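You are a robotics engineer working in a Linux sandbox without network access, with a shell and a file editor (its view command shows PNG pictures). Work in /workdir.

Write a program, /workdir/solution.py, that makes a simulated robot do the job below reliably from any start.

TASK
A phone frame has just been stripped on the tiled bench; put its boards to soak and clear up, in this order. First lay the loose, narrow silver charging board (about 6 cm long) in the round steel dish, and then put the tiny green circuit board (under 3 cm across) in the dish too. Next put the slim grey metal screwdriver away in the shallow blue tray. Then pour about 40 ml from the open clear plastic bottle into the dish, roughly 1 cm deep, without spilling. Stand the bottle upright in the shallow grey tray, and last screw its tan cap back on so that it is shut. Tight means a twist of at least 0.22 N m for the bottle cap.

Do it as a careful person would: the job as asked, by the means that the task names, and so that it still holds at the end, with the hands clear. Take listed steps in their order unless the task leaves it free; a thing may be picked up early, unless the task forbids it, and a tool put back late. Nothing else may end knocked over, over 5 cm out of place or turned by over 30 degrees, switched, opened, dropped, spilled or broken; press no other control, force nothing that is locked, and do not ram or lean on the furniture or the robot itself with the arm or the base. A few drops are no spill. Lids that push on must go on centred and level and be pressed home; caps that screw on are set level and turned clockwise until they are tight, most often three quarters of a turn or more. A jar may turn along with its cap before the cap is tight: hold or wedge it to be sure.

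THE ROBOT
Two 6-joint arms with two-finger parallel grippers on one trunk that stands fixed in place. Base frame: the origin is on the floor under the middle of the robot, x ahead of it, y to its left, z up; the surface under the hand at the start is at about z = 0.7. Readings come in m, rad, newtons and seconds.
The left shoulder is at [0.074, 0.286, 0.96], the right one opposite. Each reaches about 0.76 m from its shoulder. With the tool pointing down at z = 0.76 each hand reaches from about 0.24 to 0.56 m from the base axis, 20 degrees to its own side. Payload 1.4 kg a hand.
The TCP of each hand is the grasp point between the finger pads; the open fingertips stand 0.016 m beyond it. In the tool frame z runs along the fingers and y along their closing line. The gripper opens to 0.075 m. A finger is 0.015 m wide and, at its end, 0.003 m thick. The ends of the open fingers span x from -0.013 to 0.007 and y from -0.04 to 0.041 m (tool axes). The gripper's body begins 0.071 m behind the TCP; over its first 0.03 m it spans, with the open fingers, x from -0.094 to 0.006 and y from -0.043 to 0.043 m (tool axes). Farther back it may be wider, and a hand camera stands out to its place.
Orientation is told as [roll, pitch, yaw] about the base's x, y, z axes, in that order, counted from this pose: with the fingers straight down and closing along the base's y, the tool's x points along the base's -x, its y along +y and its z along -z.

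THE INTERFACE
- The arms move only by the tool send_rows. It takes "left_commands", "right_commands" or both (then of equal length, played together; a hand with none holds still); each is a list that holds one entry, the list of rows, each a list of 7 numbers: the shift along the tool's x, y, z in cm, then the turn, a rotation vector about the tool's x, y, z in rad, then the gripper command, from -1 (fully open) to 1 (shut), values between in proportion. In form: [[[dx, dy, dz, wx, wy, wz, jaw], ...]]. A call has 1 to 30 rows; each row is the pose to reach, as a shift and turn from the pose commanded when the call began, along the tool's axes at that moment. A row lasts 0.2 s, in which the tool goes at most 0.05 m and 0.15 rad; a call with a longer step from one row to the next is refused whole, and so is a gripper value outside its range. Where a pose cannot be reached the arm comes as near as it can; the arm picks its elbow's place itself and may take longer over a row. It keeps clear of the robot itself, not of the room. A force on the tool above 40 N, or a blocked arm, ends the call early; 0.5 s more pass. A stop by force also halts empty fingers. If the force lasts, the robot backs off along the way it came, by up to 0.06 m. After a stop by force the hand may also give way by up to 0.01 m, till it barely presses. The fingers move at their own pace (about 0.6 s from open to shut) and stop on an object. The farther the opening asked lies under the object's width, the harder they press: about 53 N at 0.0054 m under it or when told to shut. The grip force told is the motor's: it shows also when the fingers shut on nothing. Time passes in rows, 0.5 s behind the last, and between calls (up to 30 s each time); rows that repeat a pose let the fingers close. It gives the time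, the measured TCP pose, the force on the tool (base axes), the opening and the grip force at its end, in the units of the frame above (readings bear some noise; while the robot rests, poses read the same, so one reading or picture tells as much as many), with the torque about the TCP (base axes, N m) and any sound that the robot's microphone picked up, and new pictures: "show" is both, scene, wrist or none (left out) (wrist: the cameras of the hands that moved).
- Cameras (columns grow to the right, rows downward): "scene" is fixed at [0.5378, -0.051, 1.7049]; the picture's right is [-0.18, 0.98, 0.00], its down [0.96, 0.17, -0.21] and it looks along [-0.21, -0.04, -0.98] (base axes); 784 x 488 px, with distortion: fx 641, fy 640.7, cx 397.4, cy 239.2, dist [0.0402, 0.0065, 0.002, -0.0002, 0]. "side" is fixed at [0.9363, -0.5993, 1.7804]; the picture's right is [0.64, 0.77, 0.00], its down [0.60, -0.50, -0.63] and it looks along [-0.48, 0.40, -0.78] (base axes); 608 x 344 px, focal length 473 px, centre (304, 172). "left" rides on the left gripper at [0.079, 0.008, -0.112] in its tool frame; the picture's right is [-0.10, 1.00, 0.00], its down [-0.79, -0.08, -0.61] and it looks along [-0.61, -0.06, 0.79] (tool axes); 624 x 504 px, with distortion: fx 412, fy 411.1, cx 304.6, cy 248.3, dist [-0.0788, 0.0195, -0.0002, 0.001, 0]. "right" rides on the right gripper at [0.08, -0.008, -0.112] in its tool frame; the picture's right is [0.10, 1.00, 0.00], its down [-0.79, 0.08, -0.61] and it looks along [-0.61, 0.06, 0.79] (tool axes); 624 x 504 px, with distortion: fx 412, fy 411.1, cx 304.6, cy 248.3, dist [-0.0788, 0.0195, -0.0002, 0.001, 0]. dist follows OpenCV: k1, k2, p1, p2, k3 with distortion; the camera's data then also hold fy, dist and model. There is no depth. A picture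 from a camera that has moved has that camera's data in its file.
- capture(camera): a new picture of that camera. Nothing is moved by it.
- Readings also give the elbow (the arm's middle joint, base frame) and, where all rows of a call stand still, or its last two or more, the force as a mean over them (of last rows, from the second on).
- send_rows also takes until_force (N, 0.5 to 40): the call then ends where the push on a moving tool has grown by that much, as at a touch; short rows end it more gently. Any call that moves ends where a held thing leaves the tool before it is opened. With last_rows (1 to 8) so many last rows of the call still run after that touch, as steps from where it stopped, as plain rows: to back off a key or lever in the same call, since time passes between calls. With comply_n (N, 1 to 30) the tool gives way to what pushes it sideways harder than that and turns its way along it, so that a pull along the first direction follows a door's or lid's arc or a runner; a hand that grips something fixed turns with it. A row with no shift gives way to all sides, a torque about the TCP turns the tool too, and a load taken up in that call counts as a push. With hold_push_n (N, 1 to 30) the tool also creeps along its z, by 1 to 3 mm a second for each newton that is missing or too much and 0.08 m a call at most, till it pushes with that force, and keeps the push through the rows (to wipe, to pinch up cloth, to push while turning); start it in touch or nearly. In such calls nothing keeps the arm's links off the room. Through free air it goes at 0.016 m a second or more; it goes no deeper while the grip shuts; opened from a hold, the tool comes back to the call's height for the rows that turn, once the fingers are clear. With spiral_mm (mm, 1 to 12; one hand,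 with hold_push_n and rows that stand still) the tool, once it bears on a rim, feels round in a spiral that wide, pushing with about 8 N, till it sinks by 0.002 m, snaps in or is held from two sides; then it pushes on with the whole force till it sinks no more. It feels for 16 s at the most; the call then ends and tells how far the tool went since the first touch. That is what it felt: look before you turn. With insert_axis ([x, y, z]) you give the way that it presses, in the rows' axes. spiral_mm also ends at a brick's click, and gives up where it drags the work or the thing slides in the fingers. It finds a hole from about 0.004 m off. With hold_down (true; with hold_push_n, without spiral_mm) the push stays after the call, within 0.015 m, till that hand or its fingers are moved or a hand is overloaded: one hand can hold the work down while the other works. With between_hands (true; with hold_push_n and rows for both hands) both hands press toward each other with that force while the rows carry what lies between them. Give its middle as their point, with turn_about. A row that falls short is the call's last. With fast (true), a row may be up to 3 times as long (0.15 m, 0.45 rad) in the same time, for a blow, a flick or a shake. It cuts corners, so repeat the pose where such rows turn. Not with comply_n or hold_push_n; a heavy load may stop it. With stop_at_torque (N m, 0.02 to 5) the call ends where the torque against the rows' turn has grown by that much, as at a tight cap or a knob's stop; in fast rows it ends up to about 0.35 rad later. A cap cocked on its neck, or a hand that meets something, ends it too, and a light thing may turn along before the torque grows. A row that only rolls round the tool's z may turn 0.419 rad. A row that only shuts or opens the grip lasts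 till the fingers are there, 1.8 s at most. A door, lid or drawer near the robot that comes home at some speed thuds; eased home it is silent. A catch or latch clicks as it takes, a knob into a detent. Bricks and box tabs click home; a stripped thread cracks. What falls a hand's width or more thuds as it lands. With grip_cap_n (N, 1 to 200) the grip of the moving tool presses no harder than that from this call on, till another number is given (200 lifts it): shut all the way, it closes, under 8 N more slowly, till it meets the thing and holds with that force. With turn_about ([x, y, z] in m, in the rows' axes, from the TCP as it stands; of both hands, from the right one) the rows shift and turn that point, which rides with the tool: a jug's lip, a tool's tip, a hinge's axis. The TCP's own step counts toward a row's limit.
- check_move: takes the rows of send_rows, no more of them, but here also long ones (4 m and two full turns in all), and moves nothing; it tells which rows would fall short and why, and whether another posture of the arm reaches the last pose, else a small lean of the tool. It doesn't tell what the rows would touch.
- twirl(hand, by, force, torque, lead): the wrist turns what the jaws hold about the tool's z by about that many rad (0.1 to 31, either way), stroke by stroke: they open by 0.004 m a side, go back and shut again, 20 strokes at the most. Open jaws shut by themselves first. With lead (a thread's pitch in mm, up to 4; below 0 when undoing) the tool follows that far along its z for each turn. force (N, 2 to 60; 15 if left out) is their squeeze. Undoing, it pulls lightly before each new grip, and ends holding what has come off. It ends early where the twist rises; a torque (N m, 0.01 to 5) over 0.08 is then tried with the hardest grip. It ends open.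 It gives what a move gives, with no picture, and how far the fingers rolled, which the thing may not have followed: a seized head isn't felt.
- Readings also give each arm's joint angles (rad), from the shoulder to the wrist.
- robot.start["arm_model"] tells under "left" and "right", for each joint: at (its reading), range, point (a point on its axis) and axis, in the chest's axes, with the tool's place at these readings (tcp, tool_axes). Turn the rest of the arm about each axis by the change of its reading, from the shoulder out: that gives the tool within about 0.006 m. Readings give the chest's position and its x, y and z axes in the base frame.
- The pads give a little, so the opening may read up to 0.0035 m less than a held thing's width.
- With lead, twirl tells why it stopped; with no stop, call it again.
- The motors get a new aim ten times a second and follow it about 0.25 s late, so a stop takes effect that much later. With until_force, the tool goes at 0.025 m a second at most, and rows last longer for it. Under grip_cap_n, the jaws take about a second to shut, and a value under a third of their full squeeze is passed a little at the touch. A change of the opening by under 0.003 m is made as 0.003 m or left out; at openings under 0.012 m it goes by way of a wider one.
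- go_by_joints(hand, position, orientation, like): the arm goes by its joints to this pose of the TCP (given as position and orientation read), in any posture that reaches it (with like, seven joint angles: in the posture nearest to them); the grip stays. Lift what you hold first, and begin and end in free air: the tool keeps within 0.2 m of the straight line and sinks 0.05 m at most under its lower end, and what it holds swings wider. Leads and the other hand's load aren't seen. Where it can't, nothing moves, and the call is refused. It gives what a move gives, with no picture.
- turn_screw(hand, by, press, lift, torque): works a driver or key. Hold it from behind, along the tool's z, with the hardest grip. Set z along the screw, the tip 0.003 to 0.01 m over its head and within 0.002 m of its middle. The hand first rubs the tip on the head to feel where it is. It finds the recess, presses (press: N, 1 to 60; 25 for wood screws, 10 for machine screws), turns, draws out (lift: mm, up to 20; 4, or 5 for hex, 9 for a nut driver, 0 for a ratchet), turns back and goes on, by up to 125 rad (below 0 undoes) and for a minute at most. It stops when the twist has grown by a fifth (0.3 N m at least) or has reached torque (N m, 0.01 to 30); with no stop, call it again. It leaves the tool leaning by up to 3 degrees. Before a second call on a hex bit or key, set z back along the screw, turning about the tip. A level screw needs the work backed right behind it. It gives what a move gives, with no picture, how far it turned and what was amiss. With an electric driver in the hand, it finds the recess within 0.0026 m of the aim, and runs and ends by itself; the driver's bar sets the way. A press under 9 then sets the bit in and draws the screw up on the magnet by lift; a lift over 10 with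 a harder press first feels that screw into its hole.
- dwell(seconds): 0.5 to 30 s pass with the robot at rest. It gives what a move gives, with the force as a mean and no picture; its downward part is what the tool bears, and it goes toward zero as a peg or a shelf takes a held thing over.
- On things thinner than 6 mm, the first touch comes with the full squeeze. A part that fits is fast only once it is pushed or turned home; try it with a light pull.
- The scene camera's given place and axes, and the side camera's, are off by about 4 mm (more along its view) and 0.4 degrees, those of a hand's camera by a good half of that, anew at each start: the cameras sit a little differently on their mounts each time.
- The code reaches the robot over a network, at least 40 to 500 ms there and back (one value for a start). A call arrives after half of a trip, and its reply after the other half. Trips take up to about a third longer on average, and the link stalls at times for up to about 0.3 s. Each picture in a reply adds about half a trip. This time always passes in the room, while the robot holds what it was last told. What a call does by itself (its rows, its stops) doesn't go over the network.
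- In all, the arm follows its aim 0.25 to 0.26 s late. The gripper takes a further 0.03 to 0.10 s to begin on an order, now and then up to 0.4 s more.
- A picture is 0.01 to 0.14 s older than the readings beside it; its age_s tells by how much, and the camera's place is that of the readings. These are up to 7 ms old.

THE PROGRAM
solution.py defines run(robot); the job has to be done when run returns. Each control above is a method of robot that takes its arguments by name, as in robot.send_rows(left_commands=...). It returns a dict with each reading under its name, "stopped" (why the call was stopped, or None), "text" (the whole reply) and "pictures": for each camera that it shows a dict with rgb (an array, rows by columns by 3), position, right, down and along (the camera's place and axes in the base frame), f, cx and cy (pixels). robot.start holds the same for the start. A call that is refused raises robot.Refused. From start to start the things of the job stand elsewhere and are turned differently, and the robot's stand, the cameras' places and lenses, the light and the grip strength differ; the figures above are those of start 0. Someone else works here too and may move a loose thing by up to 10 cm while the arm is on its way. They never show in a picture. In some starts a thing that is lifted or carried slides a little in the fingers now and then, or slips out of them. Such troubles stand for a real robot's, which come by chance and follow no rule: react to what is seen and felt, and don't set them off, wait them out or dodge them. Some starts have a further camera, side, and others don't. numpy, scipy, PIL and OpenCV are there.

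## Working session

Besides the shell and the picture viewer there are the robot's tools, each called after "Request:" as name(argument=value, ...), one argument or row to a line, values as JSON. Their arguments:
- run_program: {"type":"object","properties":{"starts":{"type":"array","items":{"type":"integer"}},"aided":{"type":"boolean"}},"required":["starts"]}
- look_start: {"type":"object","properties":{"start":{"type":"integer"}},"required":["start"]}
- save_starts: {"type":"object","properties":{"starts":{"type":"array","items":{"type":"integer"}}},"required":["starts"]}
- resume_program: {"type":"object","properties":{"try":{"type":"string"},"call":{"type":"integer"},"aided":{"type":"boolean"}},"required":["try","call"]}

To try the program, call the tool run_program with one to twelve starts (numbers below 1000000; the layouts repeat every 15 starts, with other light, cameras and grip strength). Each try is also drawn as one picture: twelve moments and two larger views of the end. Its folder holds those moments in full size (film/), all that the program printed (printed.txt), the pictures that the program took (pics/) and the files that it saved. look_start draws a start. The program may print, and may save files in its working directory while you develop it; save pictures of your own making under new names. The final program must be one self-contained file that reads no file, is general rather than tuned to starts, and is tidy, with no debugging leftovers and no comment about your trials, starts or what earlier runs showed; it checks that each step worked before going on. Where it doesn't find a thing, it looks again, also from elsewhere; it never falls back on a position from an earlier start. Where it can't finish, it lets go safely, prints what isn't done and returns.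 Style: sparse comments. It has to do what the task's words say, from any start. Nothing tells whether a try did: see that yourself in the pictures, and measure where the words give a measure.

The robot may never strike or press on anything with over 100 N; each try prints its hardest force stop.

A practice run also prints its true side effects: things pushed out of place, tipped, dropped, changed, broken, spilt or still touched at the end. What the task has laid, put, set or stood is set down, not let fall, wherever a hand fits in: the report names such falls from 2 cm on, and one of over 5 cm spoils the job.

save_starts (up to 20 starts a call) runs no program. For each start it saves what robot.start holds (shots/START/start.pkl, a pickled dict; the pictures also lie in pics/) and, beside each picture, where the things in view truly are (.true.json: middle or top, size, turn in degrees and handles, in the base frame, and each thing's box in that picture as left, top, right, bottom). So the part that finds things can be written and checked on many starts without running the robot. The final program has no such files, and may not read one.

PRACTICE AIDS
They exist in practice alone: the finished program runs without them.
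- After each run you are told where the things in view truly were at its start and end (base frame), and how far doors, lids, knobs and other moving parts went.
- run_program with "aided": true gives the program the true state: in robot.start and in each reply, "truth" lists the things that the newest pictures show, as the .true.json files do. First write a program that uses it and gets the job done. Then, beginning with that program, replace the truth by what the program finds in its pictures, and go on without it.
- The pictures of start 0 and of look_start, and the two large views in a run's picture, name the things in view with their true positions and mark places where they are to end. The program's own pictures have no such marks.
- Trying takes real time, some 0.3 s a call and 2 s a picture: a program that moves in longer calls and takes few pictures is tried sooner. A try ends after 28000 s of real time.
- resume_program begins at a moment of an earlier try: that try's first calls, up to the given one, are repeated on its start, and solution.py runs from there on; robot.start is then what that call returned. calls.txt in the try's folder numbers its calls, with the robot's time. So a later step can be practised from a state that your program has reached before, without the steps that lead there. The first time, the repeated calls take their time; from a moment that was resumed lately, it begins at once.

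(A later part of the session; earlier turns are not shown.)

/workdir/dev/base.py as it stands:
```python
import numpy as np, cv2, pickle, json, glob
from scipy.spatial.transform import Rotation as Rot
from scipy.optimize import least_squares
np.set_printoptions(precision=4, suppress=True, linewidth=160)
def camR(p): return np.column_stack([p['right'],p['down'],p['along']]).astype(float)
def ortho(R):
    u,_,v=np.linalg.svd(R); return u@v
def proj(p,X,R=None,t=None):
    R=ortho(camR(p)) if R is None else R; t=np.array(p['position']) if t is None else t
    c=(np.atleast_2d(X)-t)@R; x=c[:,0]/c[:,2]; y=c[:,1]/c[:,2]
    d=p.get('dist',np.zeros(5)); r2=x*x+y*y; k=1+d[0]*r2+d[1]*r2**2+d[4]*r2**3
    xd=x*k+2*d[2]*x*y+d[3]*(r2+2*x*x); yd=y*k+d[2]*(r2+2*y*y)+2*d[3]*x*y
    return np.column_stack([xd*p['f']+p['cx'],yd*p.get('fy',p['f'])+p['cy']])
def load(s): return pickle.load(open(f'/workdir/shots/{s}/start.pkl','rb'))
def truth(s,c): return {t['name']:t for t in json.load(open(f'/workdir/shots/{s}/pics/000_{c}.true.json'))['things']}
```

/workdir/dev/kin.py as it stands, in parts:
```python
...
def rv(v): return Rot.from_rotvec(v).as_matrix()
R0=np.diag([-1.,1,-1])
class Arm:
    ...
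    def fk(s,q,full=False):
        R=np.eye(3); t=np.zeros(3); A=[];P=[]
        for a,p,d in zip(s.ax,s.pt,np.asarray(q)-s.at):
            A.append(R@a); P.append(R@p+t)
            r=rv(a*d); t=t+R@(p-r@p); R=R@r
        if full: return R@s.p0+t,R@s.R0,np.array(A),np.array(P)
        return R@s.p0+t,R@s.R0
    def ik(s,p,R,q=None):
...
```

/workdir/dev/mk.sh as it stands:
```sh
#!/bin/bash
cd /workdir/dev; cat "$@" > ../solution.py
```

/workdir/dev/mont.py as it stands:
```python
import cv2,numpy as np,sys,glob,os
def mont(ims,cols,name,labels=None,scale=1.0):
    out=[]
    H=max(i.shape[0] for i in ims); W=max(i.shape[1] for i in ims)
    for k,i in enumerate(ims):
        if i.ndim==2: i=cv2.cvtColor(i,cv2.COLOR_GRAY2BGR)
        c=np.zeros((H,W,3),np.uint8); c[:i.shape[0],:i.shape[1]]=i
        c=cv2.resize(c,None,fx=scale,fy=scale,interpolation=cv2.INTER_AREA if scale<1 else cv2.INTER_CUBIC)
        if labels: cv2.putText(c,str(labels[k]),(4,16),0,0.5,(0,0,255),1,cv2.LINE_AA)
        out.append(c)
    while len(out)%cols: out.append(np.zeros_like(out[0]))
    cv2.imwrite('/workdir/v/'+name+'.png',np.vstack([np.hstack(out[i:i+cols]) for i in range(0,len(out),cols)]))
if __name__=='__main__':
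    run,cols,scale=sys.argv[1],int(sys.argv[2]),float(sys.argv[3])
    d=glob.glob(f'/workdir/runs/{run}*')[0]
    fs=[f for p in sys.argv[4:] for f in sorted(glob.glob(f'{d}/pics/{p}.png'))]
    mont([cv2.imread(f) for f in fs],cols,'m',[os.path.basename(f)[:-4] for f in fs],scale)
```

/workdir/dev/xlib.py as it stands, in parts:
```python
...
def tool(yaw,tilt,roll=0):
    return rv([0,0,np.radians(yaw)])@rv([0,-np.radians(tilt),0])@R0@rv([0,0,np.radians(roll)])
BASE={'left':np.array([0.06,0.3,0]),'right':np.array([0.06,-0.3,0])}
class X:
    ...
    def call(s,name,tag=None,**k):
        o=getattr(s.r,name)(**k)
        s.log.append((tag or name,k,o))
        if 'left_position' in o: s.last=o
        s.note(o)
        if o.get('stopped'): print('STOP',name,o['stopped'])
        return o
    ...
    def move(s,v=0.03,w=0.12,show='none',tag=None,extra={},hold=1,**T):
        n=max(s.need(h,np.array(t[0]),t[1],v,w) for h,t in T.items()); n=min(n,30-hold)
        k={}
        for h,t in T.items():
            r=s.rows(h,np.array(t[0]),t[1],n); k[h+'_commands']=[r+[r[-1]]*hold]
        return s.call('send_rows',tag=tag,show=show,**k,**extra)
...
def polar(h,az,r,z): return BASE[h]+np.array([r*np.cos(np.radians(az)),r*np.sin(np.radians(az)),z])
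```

```bash
cd /workdir/dev; sed -n '/^class Arm/,/^def tool/p' kin.py | head -n -1 > xarm.py; cat >> xarm.py <<'E'
def ortho(R):
    u,_,v=np.linalg.svd(R); return u@v
E
cat > x3.py <<'E'
def run(robot):
    x=X(robot)
    A={h:Arm(robot.start,h) for h in BASE}
    for r,z in ((0.25,0.9),(0.42,0.9)):
        x.move(left=(polar('left',0,r,z+.03),tool(0,10)),right=(polar('right',10,r,z+.03),tool(10,10)))
        q0={h:np.array(x.last[h+'_joint angles'])[J] for h in A}; qc={h:q0[h].copy() for h in A}
        for d in [3,2.6,2.2,1.8,1.4,1.0,0.6,0.2,-0.2,-0.2,-3,-2.6,-2.2,-1.8,-1.4,-1,0,'w',2,0,2]:
            if d=='w': x.call('dwell',seconds=5); d=0
            else:
                k={}
                for h,a in A.items():
                    qn=q0[h]+np.radians(d)*np.array([.5,1,1,1,.5,.5]); p0,M0=a.fk(qc[h]); p1,M1=a.fk(qn); qc[h]=qn
                    row=np.r_[M0.T@(p1-p0)*100,Rot.from_matrix(M0.T@M1).as_rotvec()]
                    k[h+'_commands']=[[[*(row*f).tolist(),-1] for f in (.34,.67,1,1)]]
                x.call('send_rows',**k)
            print(d,*[np.degrees(np.array(x.last[h+'_joint angles'])[J]-qc[h]).round(2) for h in A],x.last['right_contact_force'],x.last['t'])
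E
./mk.sh xlib.py xarm.py x3.py
```

```text
(no output)
```

Request:
run_program(
  starts=[0,1],
)

```text
start 0: the program ran to its end; ended at 77 s after 44 calls; force stops 0; side effects: none; picture: runs/004_start0/film.png
truly, at the start (base frame, m): charging board middle [0.334, 0.073, 0.702], turned 14.0 degrees; dish top [0.529, -0.134, 0.704], turned 172.0 degrees; small circuit board middle [0.327, 0.174, 0.701], turned -60.0 degrees; steel alcohol dish middle [0.529, -0.134, 0.716], turned 172.0 degrees; grey precision screwdriver middle [0.443, 0.214, 0.704], turned 33.0 degrees; board tray top [0.505, 0.061, 0.702], turned 6.0 degrees; alcohol bottle middle [0.611, -0.286, 0.778], turned 104.0 degrees; scrap tray top [0.363, -0.298, 0.702], turned -175.0 degrees; bottle cap middle [0.39, -0.06, 0.711], turned -90.0 degrees; grey scrap tray middle [0.363, -0.298, 0.712], turned -175.0 degrees; blue board tray middle [0.505, 0.061, 0.712], turned 6.0 degrees
truly, at the end (base frame, m): charging board middle [0.334, 0.073, 0.702], turned 14.0 degrees; dish top [0.529, -0.134, 0.704], turned 172.0 degrees; small circuit board middle [0.327, 0.174, 0.701], turned -60.0 degrees; steel alcohol dish middle [0.529, -0.134, 0.716], turned 172.0 degrees; grey precision screwdriver middle [0.443, 0.214, 0.704], turned 33.0 degrees; board tray top [0.505, 0.061, 0.702], turned 6.0 degrees; alcohol bottle middle [0.611, -0.286, 0.778], turned 104.0 degrees; scrap tray top [0.363, -0.298, 0.702], turned -175.0 degrees; empty red can middle [0.616, 0.354, 0.768], turned -132.0 degrees; grey scrap tray middle [0.363, -0.298, 0.712], turned -175.0 degrees; bottle cap middle [0.39, -0.06, 0.711], turned -90.0 degrees; blue board tray middle [0.505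, 0.061, 0.712], turned 6.0 degrees; stripped phone frame middle [0.65, -0.1, 0.703], turned -90.0 degrees; foil tape strip middle [0.634, -0.062, 0.702], turned -90.0 degrees; white backlight panel middle [0.717, 0.226, 0.713], turned -128.0 degrees; foil tape tail middle [0.654, -0.062, 0.702], turned to -0.2 degrees (shut 0.0, open 100.0)
truly, parts that move: foil tape tail turns from 0 (shut) to 100 (open) degrees: -0.2 at the start, -0.2 to -0.2 on the way, -0.2 at the end
[-0.63 -0.69  0.11 -0.57 -0.46 -0.46] [0.3, -1.0, 1.2] 34.1
2 [-0.2  -1.03  0.01 -0.22 -0.71 -0.2 ] [-0.43 -0.68  0.12 -0.51 -0.37 -0.71] [0.8, -0.8, 1.5] 35.6
0 [ 0.17 -0.29  0.69  0.17  0.    0.  ] [ 0.    0.17  0.69 -0.11  0.23  0.  ] [3.5, 1.1, -0.4] 37.1
2 [-0.43 -1.08 -0.34 -0.22 -0.71 -0.31] [-0.54 -0.68  0.12 -0.57 -0.37 -0.77] [-0.2, -1.0, 1.9] 38.6
3 [-0.41  0.21 -0.99  0.61 -0.41 -0.18] [-0.3  -0.19 -0.42 -0.25 -0.64 -0.41] [-0.7, -1.0, 1.1] 42.6
2.6 [-0.21  0.61 -0.59  0.72 -0.21  0.02] [-0.33  0.32 -0.31  0.21 -0.56 -0.33] [-4.6, -0.9, -1.2] 44.1
2.2 [-0.18  1.01 -0.6   0.61 -0.13  0.1 ] [-0.13  0.72 -0.14  0.32 -0.24 -0.13] [-3.1, -1.9, -1.2] 45.6
1.8 [-0.1   1.29 -0.6   0.72  0.07  0.02] [-0.04  1.01 -0.31  0.21 -0.21  0.02] [6.1, 0.7, -0.3] 47.2
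1.4 [ 0.1   1.58 -0.48  1.01  0.27  0.22] [-0.01  1.41 -0.02  0.15 -0.3   0.1 ] [-0.6, 0.2, -1.2] 48.8
1.0 [ 0.07  1.69 -0.77  0.83  0.3   0.3 ] [-0.1   1.52 -0.31  0.15 -0.21  0.07] [2.0, 0.5, 0.5] 50.3
0.6 [-0.01  1.52 -0.77  0.6   0.22 -0.07] [-0.13  1.52 -0.14  0.03 -0.3  -0.3 ] [1.7, 1.2, -1.2] 51.8
0.2 [ 0.07  1.52 -0.77  0.83  0.42  0.13] [-0.1   1.63 -0.2   0.03 -0.44 -0.1 ] [3.4, 1.4, -0.4] 53.3
-0.2 [-0.01  1.4  -0.49  0.49  0.21  0.1 ] [ 0.1   1.63 -0.03  0.14 -0.13  0.1 ] [0.5, 0.4, -1.6] 54.8
-0.2 [-0.01  1.4  -0.49  0.49  0.21  0.1 ] [ 0.1   1.63 -0.14  0.14 -0.13  0.1 ] [0.4, 0.7, -1.8] 56.3
-3 [ 0.01  1.8  -1.01  0.99  0.18  0.12] [-0.1   1.8  -0.09  0.31  0.07  0.12] [1.3, 0.6, -0.9] 57.8
-2.6 [-0.08  1.11 -0.78  0.71  0.1  -0.08] [-0.19  1.11 -0.21 -0.26 -0.13 -0.02] [4.9, 0.5, 2.0] 59.3
-2.2 [-0.22  0.77 -1.18  0.54 -0.1  -0.28] [-0.33  0.71 -0.44  0.02 -0.33 -0.22] [-6.5, -0.5, -2.3] 60.9
-1.8 [-0.3   0.37 -1.18  0.42 -0.19 -0.48] [-0.42  0.31 -0.61 -0.15 -0.42 -0.42] [-0.8, -0.4, 0.5] 62.4
-1.4 [-0.27  0.2  -1.18  0.54 -0.27 -0.27] [-0.62  0.2  -0.49 -0.09 -0.62 -0.62] [1.4, 0.4, 1.1] 64.0
-1 [-0.42  0.08 -0.89  0.43 -0.47 -0.36] [-0.53  0.2  -0.43 -0.15 -0.53 -0.82] [0.4, -0.1, 1.2] 65.5
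0 [-0.4   0.17 -0.92  0.69 -0.4  -0.17] [-0.69 -0.17 -0.34 -0.4  -0.74 -0.69] [0.8, -0.1, 0.4] 67.0
0 [-0.4   0.29 -0.92  0.69 -0.4  -0.17] [-0.63 -0.17 -0.34 -0.4  -0.74 -0.69] [0.0, -0.4, 0.7] 72.7
2 [-0.43  0.18 -1.48  0.64 -0.37 -0.6 ] [-0.71  0.12 -0.74 -0.05 -0.83 -0.6 ] [3.8, 0.6, 2.5] 74.2
0 [ 0.11  1.89 -0.8   1.03  0.4   0.29] [-0.11  1.32  0.06 -0.17 -0.23 -0.23] [3.0, 0.9, -0.3] 75.7
2 [-0.2   0.01 -0.51  0.52 -0.31 -0.37] [-0.54  0.12 -0.91  0.12 -0.71 -0.6 ] [0.9, -0.7, 1.6] 77.2

start 1: the program ran to its end; ended at 78 s after 44 calls; force stops 0; side effects: none; picture: runs/004_start1/film.png
truly, at the start (base frame, m): charging board middle [0.343, 0.184, 0.702], turned 65.0 degrees; dish top [0.42, 0.032, 0.704], turned -11.0 degrees; small circuit board middle [0.289, 0.127, 0.701], turned 68.0 degrees; steel alcohol dish middle [0.42, 0.032, 0.716], turned -11.0 degrees; grey precision screwdriver middle [0.245, 0.183, 0.704], turned -8.0 degrees; board tray top [0.47, 0.19, 0.702], turned -90.0 degrees; alcohol bottle middle [0.565, -0.203, 0.778], turned 98.0 degrees; scrap tray top [0.374, -0.211, 0.702], turned 143.0 degrees; bottle cap middle [0.29, -0.01, 0.711], turned -90.0 degrees; grey scrap tray middle [0.374, -0.211, 0.712], turned 143.0 degrees; blue board tray middle [0.47, 0.19, 0.712], turned -90.0 degrees; foil tape strip middle [0.534, -0.012, 0.702], turned -90.0 degrees; foil tape tail middle [0.554, -0.012, 0.702], turned to -0.2 degrees (shut 0.0, open 100.0); foil tape tail middle [0.57, -0.012, 0.702], turned to 0.2 degrees (shut 0.0, open 100.0); stripped phone frame middle [0.55, -0.05, 0.703], turned -90.0 degrees; empty red can middle [0.516, 0.404, 0.768], turned -132.0 degrees
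truly, at the end (base frame, m): charging board middle [0.343, 0.184, 0.702], turned 65.0 degrees; dish top [0.42, 0.032, 0.704], turned -11.0 degrees; small circuit board middle [0.289, 0.127, 0.701], turned 68.0 degrees; steel alcohol dish middle [0.42, 0.032, 0.716], turned -11.0 degrees; grey precision screwdriver middle [0.245, 0.183, 0.704], turned -8.0 degrees; board tray top [0.47, 0.19, 0.702], turned -90.0 degrees; alcohol bottle middle [0.565, -0.203, 0.778], turned 98.0 degrees; scrap tray top [0.374, -0.211, 0.702], turned 143.0 degrees; empty red can middle [0.516, 0.404, 0.768], turned -132.0 degrees; grey scrap tray middle [0.374, -0.211, 0.712], turned 143.0 degrees; blue board tray middle [0.47, 0.19, 0.712], turned -90.0 degrees; white backlight panel middle [0.617, 0.276, 0.713], turned -128.0 degrees; small ivory phone shell middle [0.629, 0.251, 0.709], turned -95.0 degrees; white tablet back cover middle [0.631, 0.322, 0.707], turned -89.0 degrees; half-peeled display middle [0.642, 0.304, 0.712], turned -122.0 degrees; stripped phone frame middle [0.55, -0.05, 0.703], turned -90.0 degrees
truly, parts that move: foil tape tail turns from 0 (shut) to 100 (open) degrees: -0.2 at the start, -0.2 to -0.2 on the way, -0.2 at the end; foil tape tail turns from 0 (shut) to 100 (open) degrees: 0.2 at the start, 0.2 to 0.2 on the way, 0.2 at the end
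.8   0.11 -0.69 -0.92 -0.4 ] [-1.3, -1.1, 1.0] 34.4
2 [-0.14 -1.2   0.52 -0.4  -0.71 -0.48] [-0.2  -0.51  0.01 -0.28 -0.48 -0.43] [-2.8, -1.5, -0.5] 35.9
0 [ 0.06 -0.52  1.09  0.   -0.11  0.11] [ 0.    0.29  0.4  -0.17 -0.11  0.17] [1.2, 0.5, -1.5] 37.5
2 [-0.2  -1.31  0.41 -0.57 -0.71 -0.71] [-0.2  -0.51 -0.17 -0.51 -0.48 -0.2 ] [0.0, -2.3, 1.1] 39.0
3 [-0.3   0.21 -0.94  0.44 -0.3  -0.58] [-0.3   0.21 -0.88 -0.14 -0.18 -0.81] [-2.3, -0.9, 0.9] 42.9
2.6 [-0.15  0.49 -0.14  0.09 -0.1  -0.21] [-0.21  0.72 -0.77  0.49 -0.1  -0.61] [2.1, -0.4, -0.1] 44.5
2.2 [-0.07  0.89 -0.14  0.49  0.1  -0.01] [-0.18  1.12 -0.71  0.38 -0.07 -0.41] [1.2, 0.4, -0.1] 46.0
1.8 [ 0.02  1.29 -0.2   0.09  0.07  0.19] [-0.1   1.52 -0.37 -0.02  0.02 -0.33] [4.2, 0.2, -0.1] 47.5
1.4 [ 0.1   1.58 -0.6   0.83  0.16 -0.01] [-0.01  1.75 -0.48  0.49  0.1  -0.24] [3.0, 0.9, -0.3] 49.1
1.0 [ 0.13  1.18 -0.14  0.03  0.19  0.19] [ 0.02  1.81 -0.48  0.38  0.3  -0.1 ] [2.0, 0.5, -0.9] 50.6
0.6 [-0.07  1.41 -0.31  0.49 -0.13  0.1 ] [-0.07  1.75 -0.6   0.49  0.04 -0.53] [1.8, 1.5, 0.1] 52.2
0.2 [ 0.13  1.29 -0.14  0.09  0.19  0.42] [ 0.01  1.81 -0.77  0.37  0.24 -0.33] [3.2, 1.6, -0.3] 53.7
-0.2 [ 0.1   1.58 -0.14  0.6   0.1  -0.01] [ 0.1   1.75 -0.2   0.26  0.44 -0.13] [-0.1, 0.7, -1.5] 55.3
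-0.2 [ 0.1   1.58 -0.43  0.6   0.1  -0.01] [ 0.1   1.75 -0.2   0.26  0.44 -0.13] [0.3, 0.3, -1.9] 56.8
-3 [ 0.12  1.4  -0.21  0.54  0.41  0.3 ] [ 0.01  2.03 -0.5   0.77  0.12 -0.39] [-0.9, 0.4, -1.4] 58.4
-2.6 [ 0.04  0.77 -0.44  0.42  0.21  0.1 ] [-0.08  1.34 -0.61 -0.04 -0.08 -0.59] [2.0, -0.5, 0.3] 59.9
-2.2 [-0.05  0.37 -0.09 -0.26  0.01 -0.1 ] [-0.28  0.94 -0.66 -0.09 -0.28 -0.62] [2.1, 0.1, 0.9] 61.5
-1.8 [-0.25  0.2  -0.61  0.31 -0.19 -0.3 ] [-0.3   0.6  -0.78  0.37 -0.3  -0.82] [-3.7, -1.4, -0.8] 63.0
-1.4 [-0.39  0.08 -0.49  0.14 -0.39 -0.39] [-0.27  0.54 -0.89  0.37 -0.27 -0.5 ] [-3.2, -1.3, -0.4] 64.5
-1 [-0.36 -0.09 -0.43  0.03 -0.3  -0.3 ] [-0.3   0.54 -1.12  0.08 -0.3  -0.7 ] [-1.3, -1.4, 1.2] 66.1
0 [-0.29  0.11 -0.63  0.11 -0.23 -0.17] [-0.29  0.23 -0.8   0.   -0.4  -0.63] [-6.0, -2.2, -0.5] 67.6
0 [-0.29  0.11 -0.52  0.11 -0.23 -0.17] [-0.29  0.34 -0.8   0.   -0.4  -0.63] [-1.7, -0.1, 1.1] 73.4
2 [-0.26  0.01 -0.74  0.12 -0.2  -0.37] [-0.43  0.12 -0.97  0.18 -0.37 -0.6 ] [-1.1, -0.4, 0.9] 74.9
0 [ 0.    1.72 -0.34  0.69  0.29  0.29] [ 0.    1.95 -0.4   0.57  0.23 -0.34] [0.3, 0.4, -2.6] 76.5
2 [-0.26 -0.22 -0.4   0.01 -0.43 -0.48] [-0.43  0.12 -0.68 -0.11 -0.26 -1.11] [-0.2, -0.1, 2.2] 78.0
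```

```bash
cd /workdir/dev; cat > e9.py <<'E'
from kin import *
def pose(o,h): return np.array(o[h+'_position']),Rot.from_euler('xyz',o[h+'_orientation']).as_matrix()@R0
L=pickle.load(open(f'../runs/002_start0/log.pkl','rb')); st=L[0][2]
for h in('right','left'):
    a=Arm(st,h); D=[];C=[]
    for t,k,o in L[1:]:
        if h+'_commands' in k:
            q=np.array(o[h+'_joint angles'])[J]; p,R=pose(o,h); D.append(np.degrees(a.ik(p,R,q)[0]-q))
        if h in (o.get('pictures') or {}):
            c=o['pictures'][h]; C.append(np.r_[R.T@(c['position']-p)*1000,np.degrees(Rot.from_matrix(R.T@ortho(camR(c))).as_rotvec())])
    print(np.mean(D,0),np.std(D,0)); print(np.mean(C,0),np.std(C,0))
E
python3 e9.py; head -23 ../runs/004_start1/printed.txt | cut -c1-110
```

```text
[ 0.0155  0.0015  0.0071 -0.0198  0.0068  0.007 ] [0.0426 0.0468 0.0745 0.0563 0.0375 0.046 ]
[  79.3686   -8.1343 -112.0414  -30.6313  -27.6713   81.1055] [0.2746 0.1977 0.2083 0.0327 0.0415 0.0398]
[ 0.0009  0.0165 -0.0313  0.003  -0.0009  0.0171] [0.0368 0.0464 0.0575 0.0446 0.0437 0.0442]
[  79.3789    7.7161 -112.545   -28.4221  -31.3266   91.7499] [0.1698 0.2347 0.1809 0.0622 0.05   0.0476]
3 [-0.01 -1.34  0.38 -0.59 -0.41 -0.41] [-0.41 -0.82  0.32 -0.48 -0.7  -0.3 ] [1.8, -0.6, 1.3] 3.8
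2.6 [-0.04 -0.82  0.78 -0.31 -0.33 -0.27] [-0.33 -0.19  0.61 -0.08 -0.5  -0.04] [-2.1, -0.7, -1.7] 5.4
2.2 [ 0.1  -0.54  1.01 -0.19 -0.24 -0.18] [-0.18 -0.02  0.72 -0.31 -0.41 -0.01] [1.2, 0.3, -1.8] 6.9
1.8 [-0.04 -0.54  1.18 -0.2  -0.33 -0.27] [ 0.02  0.09  0.61 -0.2  -0.21  0.19] [-0.2, -0.7, -1.5] 8.4
1.4 [ 0.1  -0.43  1.12 -0.08 -0.18 -0.18] [-0.01  0.2   0.72 -0.2  -0.18  0.16] [-0.1, 0.5, -1.5] 10.0
1.0 [ 0.07 -0.43  1.01  0.09 -0.21 -0.1 ] [ 0.07  0.26  0.6   0.03  0.02 -0.04] [1.2, 0.7, -2.5] 11.5
0.6 [-0.01 -0.2   0.89  0.03 -0.3  -0.07] [ 0.1   0.2   0.49 -0.08 -0.01  0.1 ] [3.5, 0.7, -0.4] 13.2
0.2 [ 0.19 -0.54  1.   -0.09 -0.21  0.01] [ 0.01 -0.03  0.72 -0.09 -0.21  0.07] [0.1, 0.3, -1.0] 14.7
-0.2 [-0.01 -0.32  1.    0.03 -0.19 -0.01] [-0.01  0.2   0.43  0.2  -0.01  0.16] [-0.3, 1.0, -2.2] 16.3
-0.2 [-0.01 -0.32  0.89  0.03 -0.19 -0.01] [-0.01  0.2   0.43  0.2  -0.01  0.16] [-1.1, -0.1, -1.3] 17.8
-3 [ 0.01 -0.44  0.99  0.02 -0.33 -0.1 ] [ 0.01  0.08  0.82  0.14  0.01 -0.1 ] [0.5, 0.6, -2.0] 19.4
-2.6 [-0.13 -0.9   0.59 -0.38 -0.42 -0.3 ] [-0.19 -0.44  0.42 -0.38 -0.3  -0.3 ] [-0.2, 0.1, 0.0] 20.9
-2.2 [-0.33 -1.24  0.71 -0.49 -0.62 -0.5 ] [-0.22 -0.72  0.02 -0.61 -0.5  -0.1 ] [1.9, 0.0, 0.9] 22.4
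-1.8 [-0.19 -1.41  0.48 -0.66 -0.53 -0.59] [-0.3  -0.55 -0.09 -0.38 -0.53 -0.19] [-1.2, -0.2, -0.4] 24.0
-1.4 [-0.39 -1.41  0.43 -0.66 -0.73 -0.79] [-0.22 -0.72  0.02 -0.61 -0.39  0.01] [-1.3, 0.5, 0.7] 25.5
-1 [-0.3  -1.35  0.6  -0.49 -0.59 -0.59] [-0.3  -0.83  0.03 -0.6  -0.53 -0.13] [-1.4, -1.5, 0.4] 27.1
0 [-0.23 -1.32  0.17 -0.4  -0.52 -0.29] [-0.4  -0.8   0.   -0.69 -0.92 -0.4 ] [-1.0, 0.2, 1.6] 28.6
0 [-0.11 -1.32  0.17 -0.4  -0.52 -0.29] [-0.4  -0.8   0.11 -0.69 -0.92 -0.4 ] [-1.3, -1.1, 1.0] 34.4
2 [-0.14 -1.2   0.52 -0.4  -0.71 -0.48] [-0.2  -0.51  0.01 -0.28 -0.48 -0.43] [-2.8, -1.5, -0.5] 35.9
0 [ 0.06 -0.52  1.09  0.   -0.11  0.11] [ 0.    0.29  0.4  -0.17 -0.11  0.17] [1.2, 0.5, -1.5] 37.5
2 [-0.2  -1.31  0.41 -0.57 -0.71 -0.71] [-0.2  -0.51 -0.17 -0.51 -0.48 -0.2 ] [0.0, -2.3, 1.1] 39.0
3 [-0.3   0.21 -0.94  0.44 -0.3  -0.58] [-0.3   0.21 -0.88 -0.14 -0.18 -0.81] [-2.3, -0.9, 0.9] 42.9
2.6 [-0.15  0.49 -0.14  0.09 -0.1  -0.21] [-0.21  0.72 -0.77  0.49 -0.1  -0.61] [2.1, -0.4, -0.1] 44.5
```

```bash
cd /workdir/dev; python3 -c "
from mont import *
ims=[]
for f in ['039','042','041']:
    im=cv2.imread(f'../runs/003_start0/pics/{f}_left.png')[150:]; im=(255*(im/255.)**0.5).astype(np.uint8)
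    for x in range(0,624,50): cv2.line(im,(x,0),(x,6),(0,0,255)); cv2.putText(im,str(x),(x+1,16),0,.3,(0,0,255))
    for y in range(50,354,50): cv2.line(im,(0,y),(6,y),(0,0,255)); cv2.putText(im,str(y+150),(8,y+3),0,.3,(0,0,255))
    ims.append(im)
mont(ims,1,'m',scale=1.5)
import pickle
L=pickle.load(open('../runs/003_start0/log.pkl','rb'))
print([o['left_grip_width'] for t,k,o in L[-4:]],[o['left_grasp_force'] for t,k,o in L[-4:]])
"
```

```text
[0.075, 0.075, 0.0, 0.038] [0.1, 0.1, 41.0, 0.1]
```

View /workdir/v/m.png

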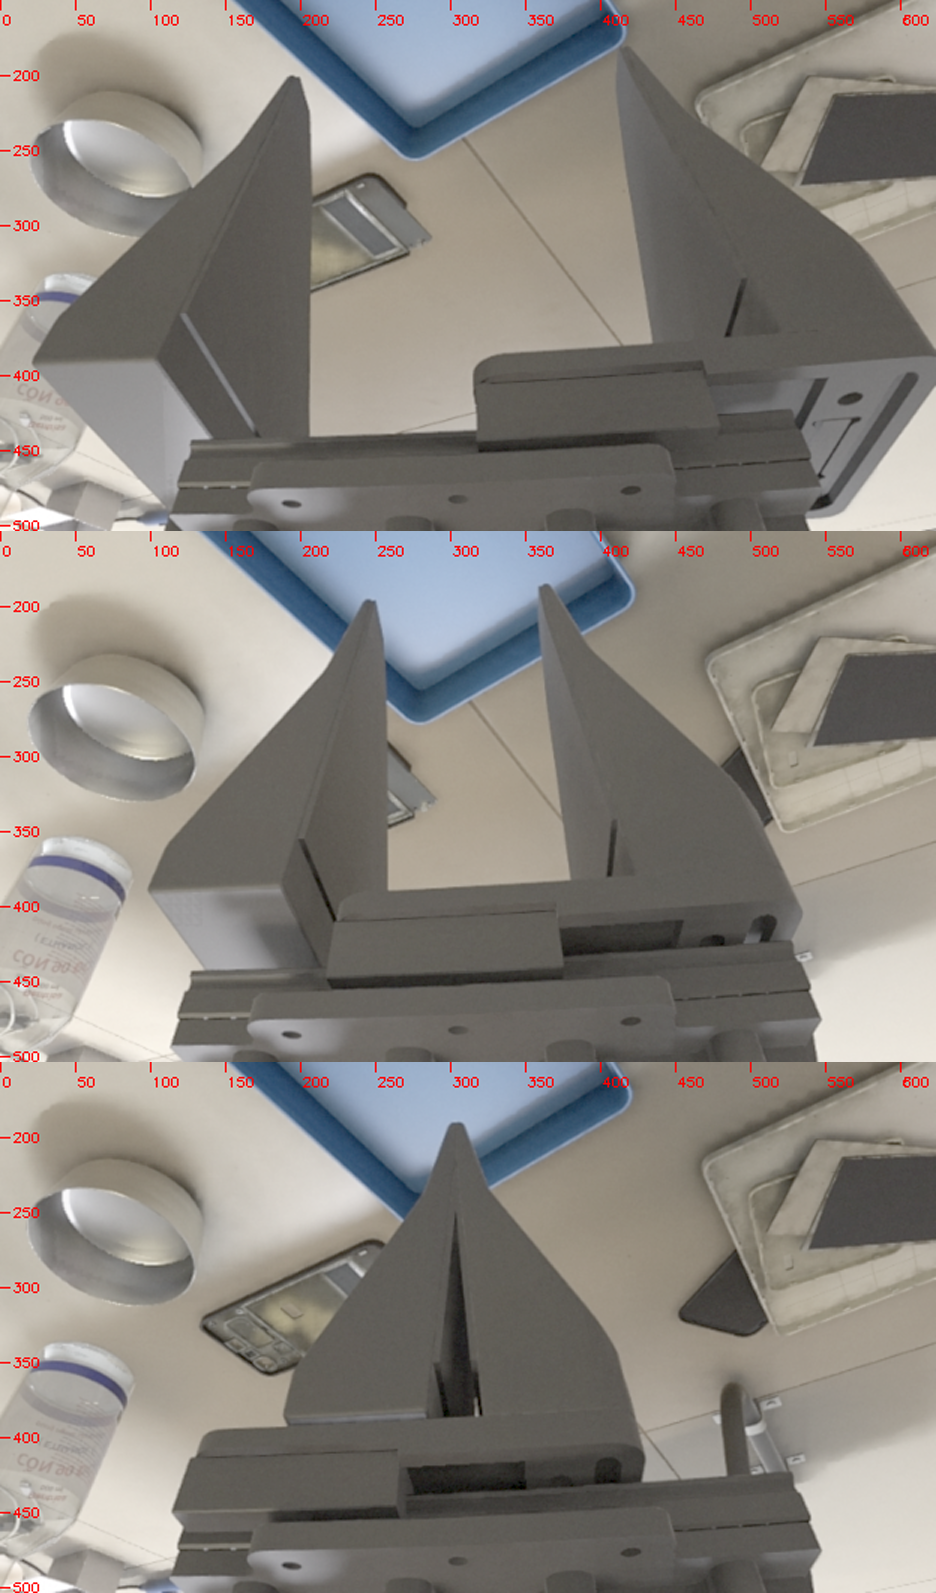

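```bash
cd /workdir/dev; cat > e10.py <<'E'
from kin import *
st=load(0); p=st['pictures']['left']
c=np.array([79.4,7.7,-112.5])/1000; R=rv(np.radians([-28.42,-31.33,91.75])); print(R.T)
P={'tipL':(-1,[(196.7,200.7),(246.7,196),(302,190.7)]),'outer base':(-1,[(22.7,389.3),(99.3,388),(190.7,388.7)]),'inner base':(-1,[(106.7,388.7),(188,386.7)]),'outer bend':(-1,[(148,256.7),(213.3,246.7),(282.7,238.7)]),
'outer up':(-1,[(36.7,362),(108,366)]),'crease':(-1,[(122,358),(200.7,354.7)]),'tipR':(1,[(416.7,181.3),(362,186.7),(307,190.7)]),'br l':(1,[(318.7,390),(226.7,398),(133,398.7)]),'br r':(1,[None,(534.7,404),(428,415)]),'back corner tip':(-1,[(206.5,225),(255,219)])}
for n,(sg,U) in P.items():
    f=lambda X:np.concatenate([proj(p,X+[0,sg*w/2,0],R,c)[0]-u for u,w in zip(U,[.075,.038,0]) if u])
    r=least_squares(f,[0,0,-.03]); print(n,r.x*1000,np.abs(r.fun).max().round(1))
print(proj(p,[[.007,-.039,.016],[-.013,-.039,.016],[0,-.039,.016],[0,.039,.016],[0,0,0]],R,c))
E
python3 e10.py
```

```text
[[-0.0971  0.9953  0.    ]
 [-0.7874 -0.0768 -0.6116]
 [-0.6087 -0.0594  0.7912]]
tipL [ 8.3695 -0.277  12.4089] 0.9
outer base [  9.8845 -22.4475 -64.6847] 3.0
inner base [  5.9314  -5.4851 -62.0725] 0.6
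outer bend [ 14.6555  -4.3796 -24.8584] 4.1
outer up [  5.0982 -27.0931 -54.1646] 3.5
crease [  8.016   -3.4389 -55.4011] 0.3
tipR [ 8.8357  1.5913 11.5143] 0.5
br l [  9.3809 -33.7796 -67.0859] 2.0
br r [ 10.4455  22.946  -73.698 ] 1.5
back corner tip [-3.2313  0.2112 14.41  ] 1.0
[[195.9728 198.8314]
 [208.9104 242.5755]
 [200.7044 214.9038]
 [412.0829 197.3354]
 [304.7443 231.3208]]
```

```bash
cd /workdir/dev; cat > e11.py <<'E'
from kin import *
from mont import mont
def oim(p,z,x0=0.1,x1=1.1,y0=-0.75,y1=0.85,res=.002):
    xs=np.arange(x0,x1,res); ys=np.arange(y0,y1,res); Y,X=np.meshgrid(ys,xs)
    uv=proj(p,np.column_stack([X.ravel(),Y.ravel(),np.full(X.size,z)])).astype(np.float32).reshape(*X.shape,2)
    return cv2.remap(p['rgb'],uv[...,0],uv[...,1],cv2.INTER_LINEAR)[...,::-1].copy()
st=load(6); 
best=[]
for z in np.arange(.8,1.1,.005):
    a,b=[cv2.cvtColor(oim(st['pictures'][c],z,.75,.9,-.2,.2),cv2.COLOR_BGR2GRAY).astype(float) for c in('scene','side')]
    m=(a>0)&(b>0); best.append((np.corrcoef(a[m],b[m])[0,1] if m.sum()>500 else 0,z))
print(max(best)); z=max(best)[1]
ims=[oim(st['pictures']['scene'],.7),oim(st['pictures']['scene'],z)]
for im in ims:
    for x in np.arange(.2,1.1,.1): cv2.putText(im,f'{x:.1f}',(0,int((x-.1)/.002)+4),0,.4,(0,0,255)); cv2.line(im,(25,int((x-.1)/.002)),(35,int((x-.1)/.002)),(0,0,255))
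    for y in np.arange(-.7,.85,.1): cv2.putText(im,f'|{y:.1f}',(int((y+.75)/.002)-2,12),0,.4,(0,0,255))
mont(ims,2,'m')
E
python3 e11.py
```

```text
(np.float64(0.7295775545702057), np.float64(0.9600000000000002))
```

View /workdir/v/m.png

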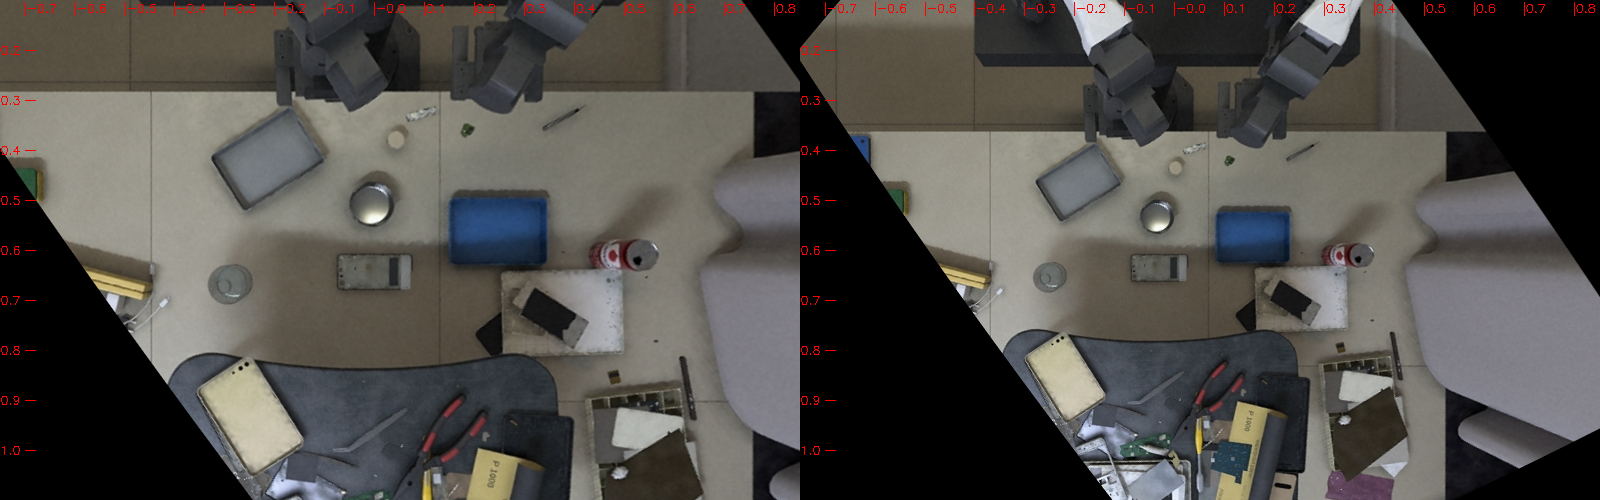

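```bash
cd /workdir/dev; cat > p_kin.py <<'E'
"""Put two phone boards to soak, clear the screwdriver away, pour, and cap the bottle."""
import itertools

import cv2
import numpy as np
from scipy.ndimage import map_coordinates
from scipy.spatial.transform import Rotation

HANDS = ("left", "right")
JOINTS = [0, 1, 3, 4, 5, 6]
BENCH = 0.70
UP = np.array([0.0, 0.0, 1.0])
DOWN_POSE = np.diag([-1.0, 1.0, -1.0])
FULL_OPENING = 0.075
rad, deg, norm = np.radians, np.degrees, np.linalg.norm


class Trouble(Exception):
    pass


def turn(v):
    v = np.asarray(v, float)
    return Rotation.from_rotvec(v.reshape(-1, 3)).as_matrix().reshape(v.shape[:-1] + (3, 3))


def turn_about(axis, angle):
    return turn(np.multiply.outer(np.asarray(angle, float), axis))


def rotvec(R):
    return Rotation.from_matrix(R).as_rotvec()


def heading(angle):
    return np.stack([np.cos(angle), np.sin(angle), 0 * angle], -1)


def wrap(angle):
    return (angle + np.pi) % (2 * np.pi) - np.pi


def nearest_rotation(M):
    u, _, v = np.linalg.svd(M)
    return u @ v


def tool_axes(yaw, lean=0.0):
    """Fingers down, closing across the heading yaw, tips leaning toward that heading."""
    return turn_about(UP, yaw) @ turn_about([0, -1.0, 0], lean) @ DOWN_POSE


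class Chain:
    """Forward and closed-form inverse kinematics of one arm."""

    def __init__(self, start, hand):
        model = start["arm_model"][hand]
        C, origin = np.array(start["chest axes"]).T, np.array(start["chest position"])
        self.zero = np.array(model["at"])[JOINTS]
        self.limits = np.array(model["range"])[JOINTS]
        self.axes = np.array(model["axis"])[JOINTS] @ C.T
        self.axes /= norm(self.axes, axis=1)[:, None]
        self.points = np.array(model["point"])[JOINTS] @ C.T + origin
        self.tcp = C @ model["tcp"] + origin
        self.frame = nearest_rotation(C @ np.array(model["tool_axes"]).T)
        self.level = np.array([0, 0, np.pi / 2, 0, np.pi / 2, 0])
        p, R, A, P = self.forward(self.level)
        self.base, self.level_frame = P[0] * [1, 1, 0], R
        self.signs = np.sign([A[0, 2], 1, 1, 1, A[4, 2], A[5, 0]])
        wrist = np.array([P[4, 0], P[5, 1], P[5, 2]])
        self.wrist = R.T @ (wrist - p)
        self.shoulder = complex(P[1, 0] - P[0, 0], P[1, 2])
        self.upper, self.fore = (complex(*(P[i + 1] - P[i])[::2]) for i in (1, 2))
        self.link = wrist[0] - P[3, 0]

    def forward(self, q):
        R, t, A, P = np.eye(3), np.zeros(3), [], []
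        for axis, point, r in zip(self.axes, self.points, turn(self.axes * (q - self.zero)[:, None])):
            A.append(R @ axis)
            P.append(R @ point + t)
            R, t = R @ r, t + R @ (point - r @ point)
        return R @ self.tcp + t, R @ self.frame, np.array(A), np.array(P)

    def inverse(self, p, R):
        """Joints for any stack of poses, and how far they stay from their limits (rad)."""
        w = p + R @ self.wrist - self.base
        swing = np.arctan2(w[..., 1], w[..., 0])
        M = turn_about(UP, -swing) @ R @ self.level_frame.T
        pitch = np.arctan2(-M[..., 2, 0], M[..., 0, 0])
        side = np.arcsin(np.clip(M[..., 1, 0], -1, 1))
        roll = np.arctan2(-M[..., 1, 2], M[..., 1, 1])
        d = np.hypot(w[..., 0], w[..., 1]) + 1j * w[..., 2] - self.link * np.exp(-1j * pitch) - self.shoulder
        a, b = abs(self.upper), abs(self.fore)
        cos = (abs(d) ** 2 - a * a - b * b) / (2 * a * b)
        bend = np.arccos(np.clip(cos, -1, 1))
        q2 = wrap(np.angle(self.upper) - np.angle(d) + np.angle(a + b * np.exp(-1j * bend)))
        q3 = bend + np.angle(self.fore) - np.angle(self.upper)
        q = np.stack([swing, q2, q3, wrap(pitch - q2 - q3), side, roll], -1) * self.signs + self.level
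        margin = np.minimum(q - self.limits[:, 0], self.limits[:, 1] - q).min(-1)
        return q, np.minimum(margin, np.where(cos < 1, bend - 0.3, -0.3 - (cos - 1)))
E
cat > e12.py <<'E'
from p_kin import *
from base import load
st=load(0); rng=np.random.default_rng(0)
for h in HANDS:
    c=Chain(st,h); err=[]
    for i in range(200):
        q=rng.uniform([-1,-.3,.4,-1.4,.3,-2],[1,1.5,2.5,1.4,2.8,2]); p,R,_,_=c.forward(q); q2,m=c.inverse(p,R); err.append(np.abs(q2-q).max())
    print(np.percentile(err,[50,90,100]),c.wrist,c.upper,c.fore,c.link,c.shoulder)
E
python3 e12.py
```

```text
[0.0003 0.001  3.1413] [-0.0441  0.     -0.1663] (-5.461481694746251e-05+0.2639576604888372j) (0.24501620145735925+0.059987594996361526j) 0.07399151456593872 (0.020014118916257657+0.9601j)
[0.0003 0.0006 3.147 ] [-0.044  -0.     -0.1663] (-8.595934750638135e-06+0.2640391249909204j) (0.24502423882353006+0.059986849149682j) 0.07405892368863365 (0.019990370005427242+0.9601j)
```

```bash
cd /workdir/dev; cat > lay.py <<'E'
import json,glob,numpy as np
def layout(s):
    th={}
    for k in (s,s+15):
      for f in glob.glob(f'/workdir/shots/{k}/pics/*.true.json'):
        for t in json.load(open(f))['things']: th[t['name']]=t
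    N=dict(bottle='alcohol bottle',blue='blue board tray',grey='grey scrap tray',cap='bottle cap',charger='charging board',chip='small circuit board',driver='grey precision screwdriver',dish='steel alcohol dish')
    if 'blue board tray' not in th: th['blue board tray']=dict(centre=[.57,.14,.712],yaw=-90)
    return {k:np.array([*th[n]['centre'][:2],np.radians(th[n]['yaw'])]) for k,n in N.items()}
E
cat > e13.py <<'E'
from p_kin import *
from base import load
from lay import layout
c=Chain(load(0),'right')
box=np.array(list(itertools.product([-.098,-.044,.01],[-.062,0,.062],[-.10,-.066])))
S=np.vstack([np.c_[box,np.zeros(len(box))],[[.079,0,-.112,.024],[-.044,0,-.166,.05],[0,.04,.01,.008],[0,-.04,.01,.008]]])
def clear(p,R): return ((p[...,None,:]+np.einsum('...ij,kj->...ki',R,S[:,:3]))[...,2]-S[:,3]).min(-1)
h0=.075
for flip in (0,1):
 for al in (35,45,55,65,75):
  out=[];det=[]
  for s in range(15):
    L=layout(s); b=np.r_[L['bottle'][:2],.7]; g=np.r_[L['grey'][:2],.7]; d=np.r_[L['dish'][:2],.7]
    psi=rad(np.arange(-180,180,5.)); G=tool_axes(psi,rad(al))@turn([0,0,np.pi*flip]); G0=G[36]
    mg=c.inverse(b+UP*h0,G)[1]; mp=c.inverse(g+UP*h0,G)[1]
    phi,chi=np.meshgrid(rad(np.arange(-180,180,10.)),rad(np.arange(-180,180,10.))); phi=phi.ravel();chi=chi.ravel(); m=np.full(len(phi),9.)
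    for th in rad([80,95,110,125]):
        B=turn_about(UP,chi)@turn([0,th,0])@turn_about(UP,-phi); R=B@G0; lip=d+UP*.07
        p=lip-B@UP*(.156-h0); mm=c.inverse(p,R)[1]; m=np.minimum(m,np.where(clear(p,R)>.745,mm,-1))
    k=m.argmax(); out.append([mg.max(),mp.max(),m[k]]); det.append((int(deg(psi[mg.argmax()])),int(deg(phi[k])),int(deg(chi[k]))))
  out=np.array(out); print(flip,al,'min',out.min(0).round(2),'med',np.median(out,0).round(2),det[:3],det[11],det[14])
E
python3 e13.py
```

```text
0 35 min [-0.34  0.53 -1.  ] med [ 0.89  0.8  -1.  ] [(0, -180, -180), (10, -180, -180), (14, -180, -180)] (5, -180, -180) (10, -180, -180)
0 45 min [ 0.41  0.49 -1.  ] med [ 1.11  0.75 -1.  ] [(0, -180, -180), (29, -180, -180), (14, -180, -180)] (5, -180, -180) (10, -180, -180)
0 55 min [ 0.72  0.45 -1.  ] med [ 1.12  0.62 -1.  ] [(-20, -180, -180), (-14, -180, -180), (-10, -180, -180)] (5, -180, -180) (10, -180, -180)
0 65 min [ 0.74  0.4  -1.  ] med [ 0.9   0.48 -1.  ] [(-29, -180, -180), (45, -180, -180), (45, -180, -180)] (-25, -180, -180) (10, -180, -180)
0 75 min [ 0.46  0.23 -1.  ] med [ 0.67  0.38 -1.  ] [(40, -180, -180), (-29, -180, -180), (-25, -180, -180)] (40, -180, -180) (40, -180, -180)
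1 35 min [-0.2   0.73 -1.  ] med [ 0.32  0.86 -1.  ] [(70, -180, -180), (85, -180, -180), (85, -180, -180)] (-59, -180, -180) (-35, -180, -180)
1 45 min [-0.13  0.72 -1.  ] med [ 0.33  0.8  -1.  ] [(70, -180, -180), (85, -180, -180), (-55, -180, -180)] (-59, -180, -180) (-40, -180, -180)
1 55 min [-0.14  0.61 -1.  ] med [ 0.34  0.66 -1.  ] [(70, -180, -180), (-59, -180, -180), (-55, -180, -180)] (-59, -180, -180) (65, -180, -180)
1 65 min [-0.21  0.45 -1.  ] med [ 0.32  0.52 -1.  ] [(70, -180, -180), (80, -180, -180), (-55, -180, -180)] (-59, -180, -180) (-45, -180, -180)
1 75 min [-0.36  0.29 -1.  ] med [ 0.23  0.37 -1.  ] [(70, -180, -180), (80, -180, -180), (-55, -180, -180)] (70, -180, -180) (70, -180, -180)
```

```bash
cd /workdir/dev; sed -i 's/for th in rad(\[80,95,110,125\]):/for th,lz in zip(rad([90,100,110,125]),[.10,.08,.07,.07]):/; s/lip=d+UP\*.07/lip=d+UP*lz/; s/clear(p,R)>.745/clear(p,R)>.735/; s/^for flip in (0,1)/for flip in (0,)/; s/for al in (35,45,55,65,75)/for al in (45,50,55,60,65,70,75,80)/' e13.py; python3 e13.py
```

```text
0 45 min [ 0.41  0.49 -1.  ] med [ 1.11  0.75 -1.  ] [(0, -180, -180), (29, -180, -180), (14, -180, -180)] (5, -180, -180) (10, -180, -180)
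0 50 min [ 0.59  0.48 -0.37] med [1.09 0.69 0.23] [(0, 0, -80), (-10, 0, 140), (29, 0, -59)] (5, 0, 140) (10, 0, 140)
0 55 min [ 0.72  0.45 -0.07] med [1.12 0.62 0.32] [(-20, -10, -80), (-14, 0, 140), (-10, 0, -59)] (5, 10, 130) (10, -10, -59)
0 60 min [0.78 0.44 0.25] med [1.01 0.55 0.39] [(-25, -10, -70), (40, 0, 140), (-14, 0, -59)] (-20, -20, -59) (10, 20, 130)
0 65 min [0.74 0.4  0.37] med [0.9  0.48 0.48] [(-29, -10, -70), (45, 10, 130), (45, -10, -50)] (-25, 20, 119) (10, -20, -50)
0 70 min [0.61 0.32 0.45] med [0.77 0.42 0.53] [(35, -10, -70), (-25, 10, 130), (50, -10, -50)] (35, -29, -50) (29, -20, -50)
0 75 min [0.46 0.23 0.52] med [0.67 0.38 0.61] [(40, 20, 100), (-29, -20, -40), (-25, 20, 119)] (40, 29, 110) (40, 20, 119)
0 80 min [0.36 0.15 0.52] med [0.56 0.26 0.67] [(45, -20, -59), (-35, 20, 119), (-29, -20, -40)] (45, 29, 110) (45, 29, 110)
```

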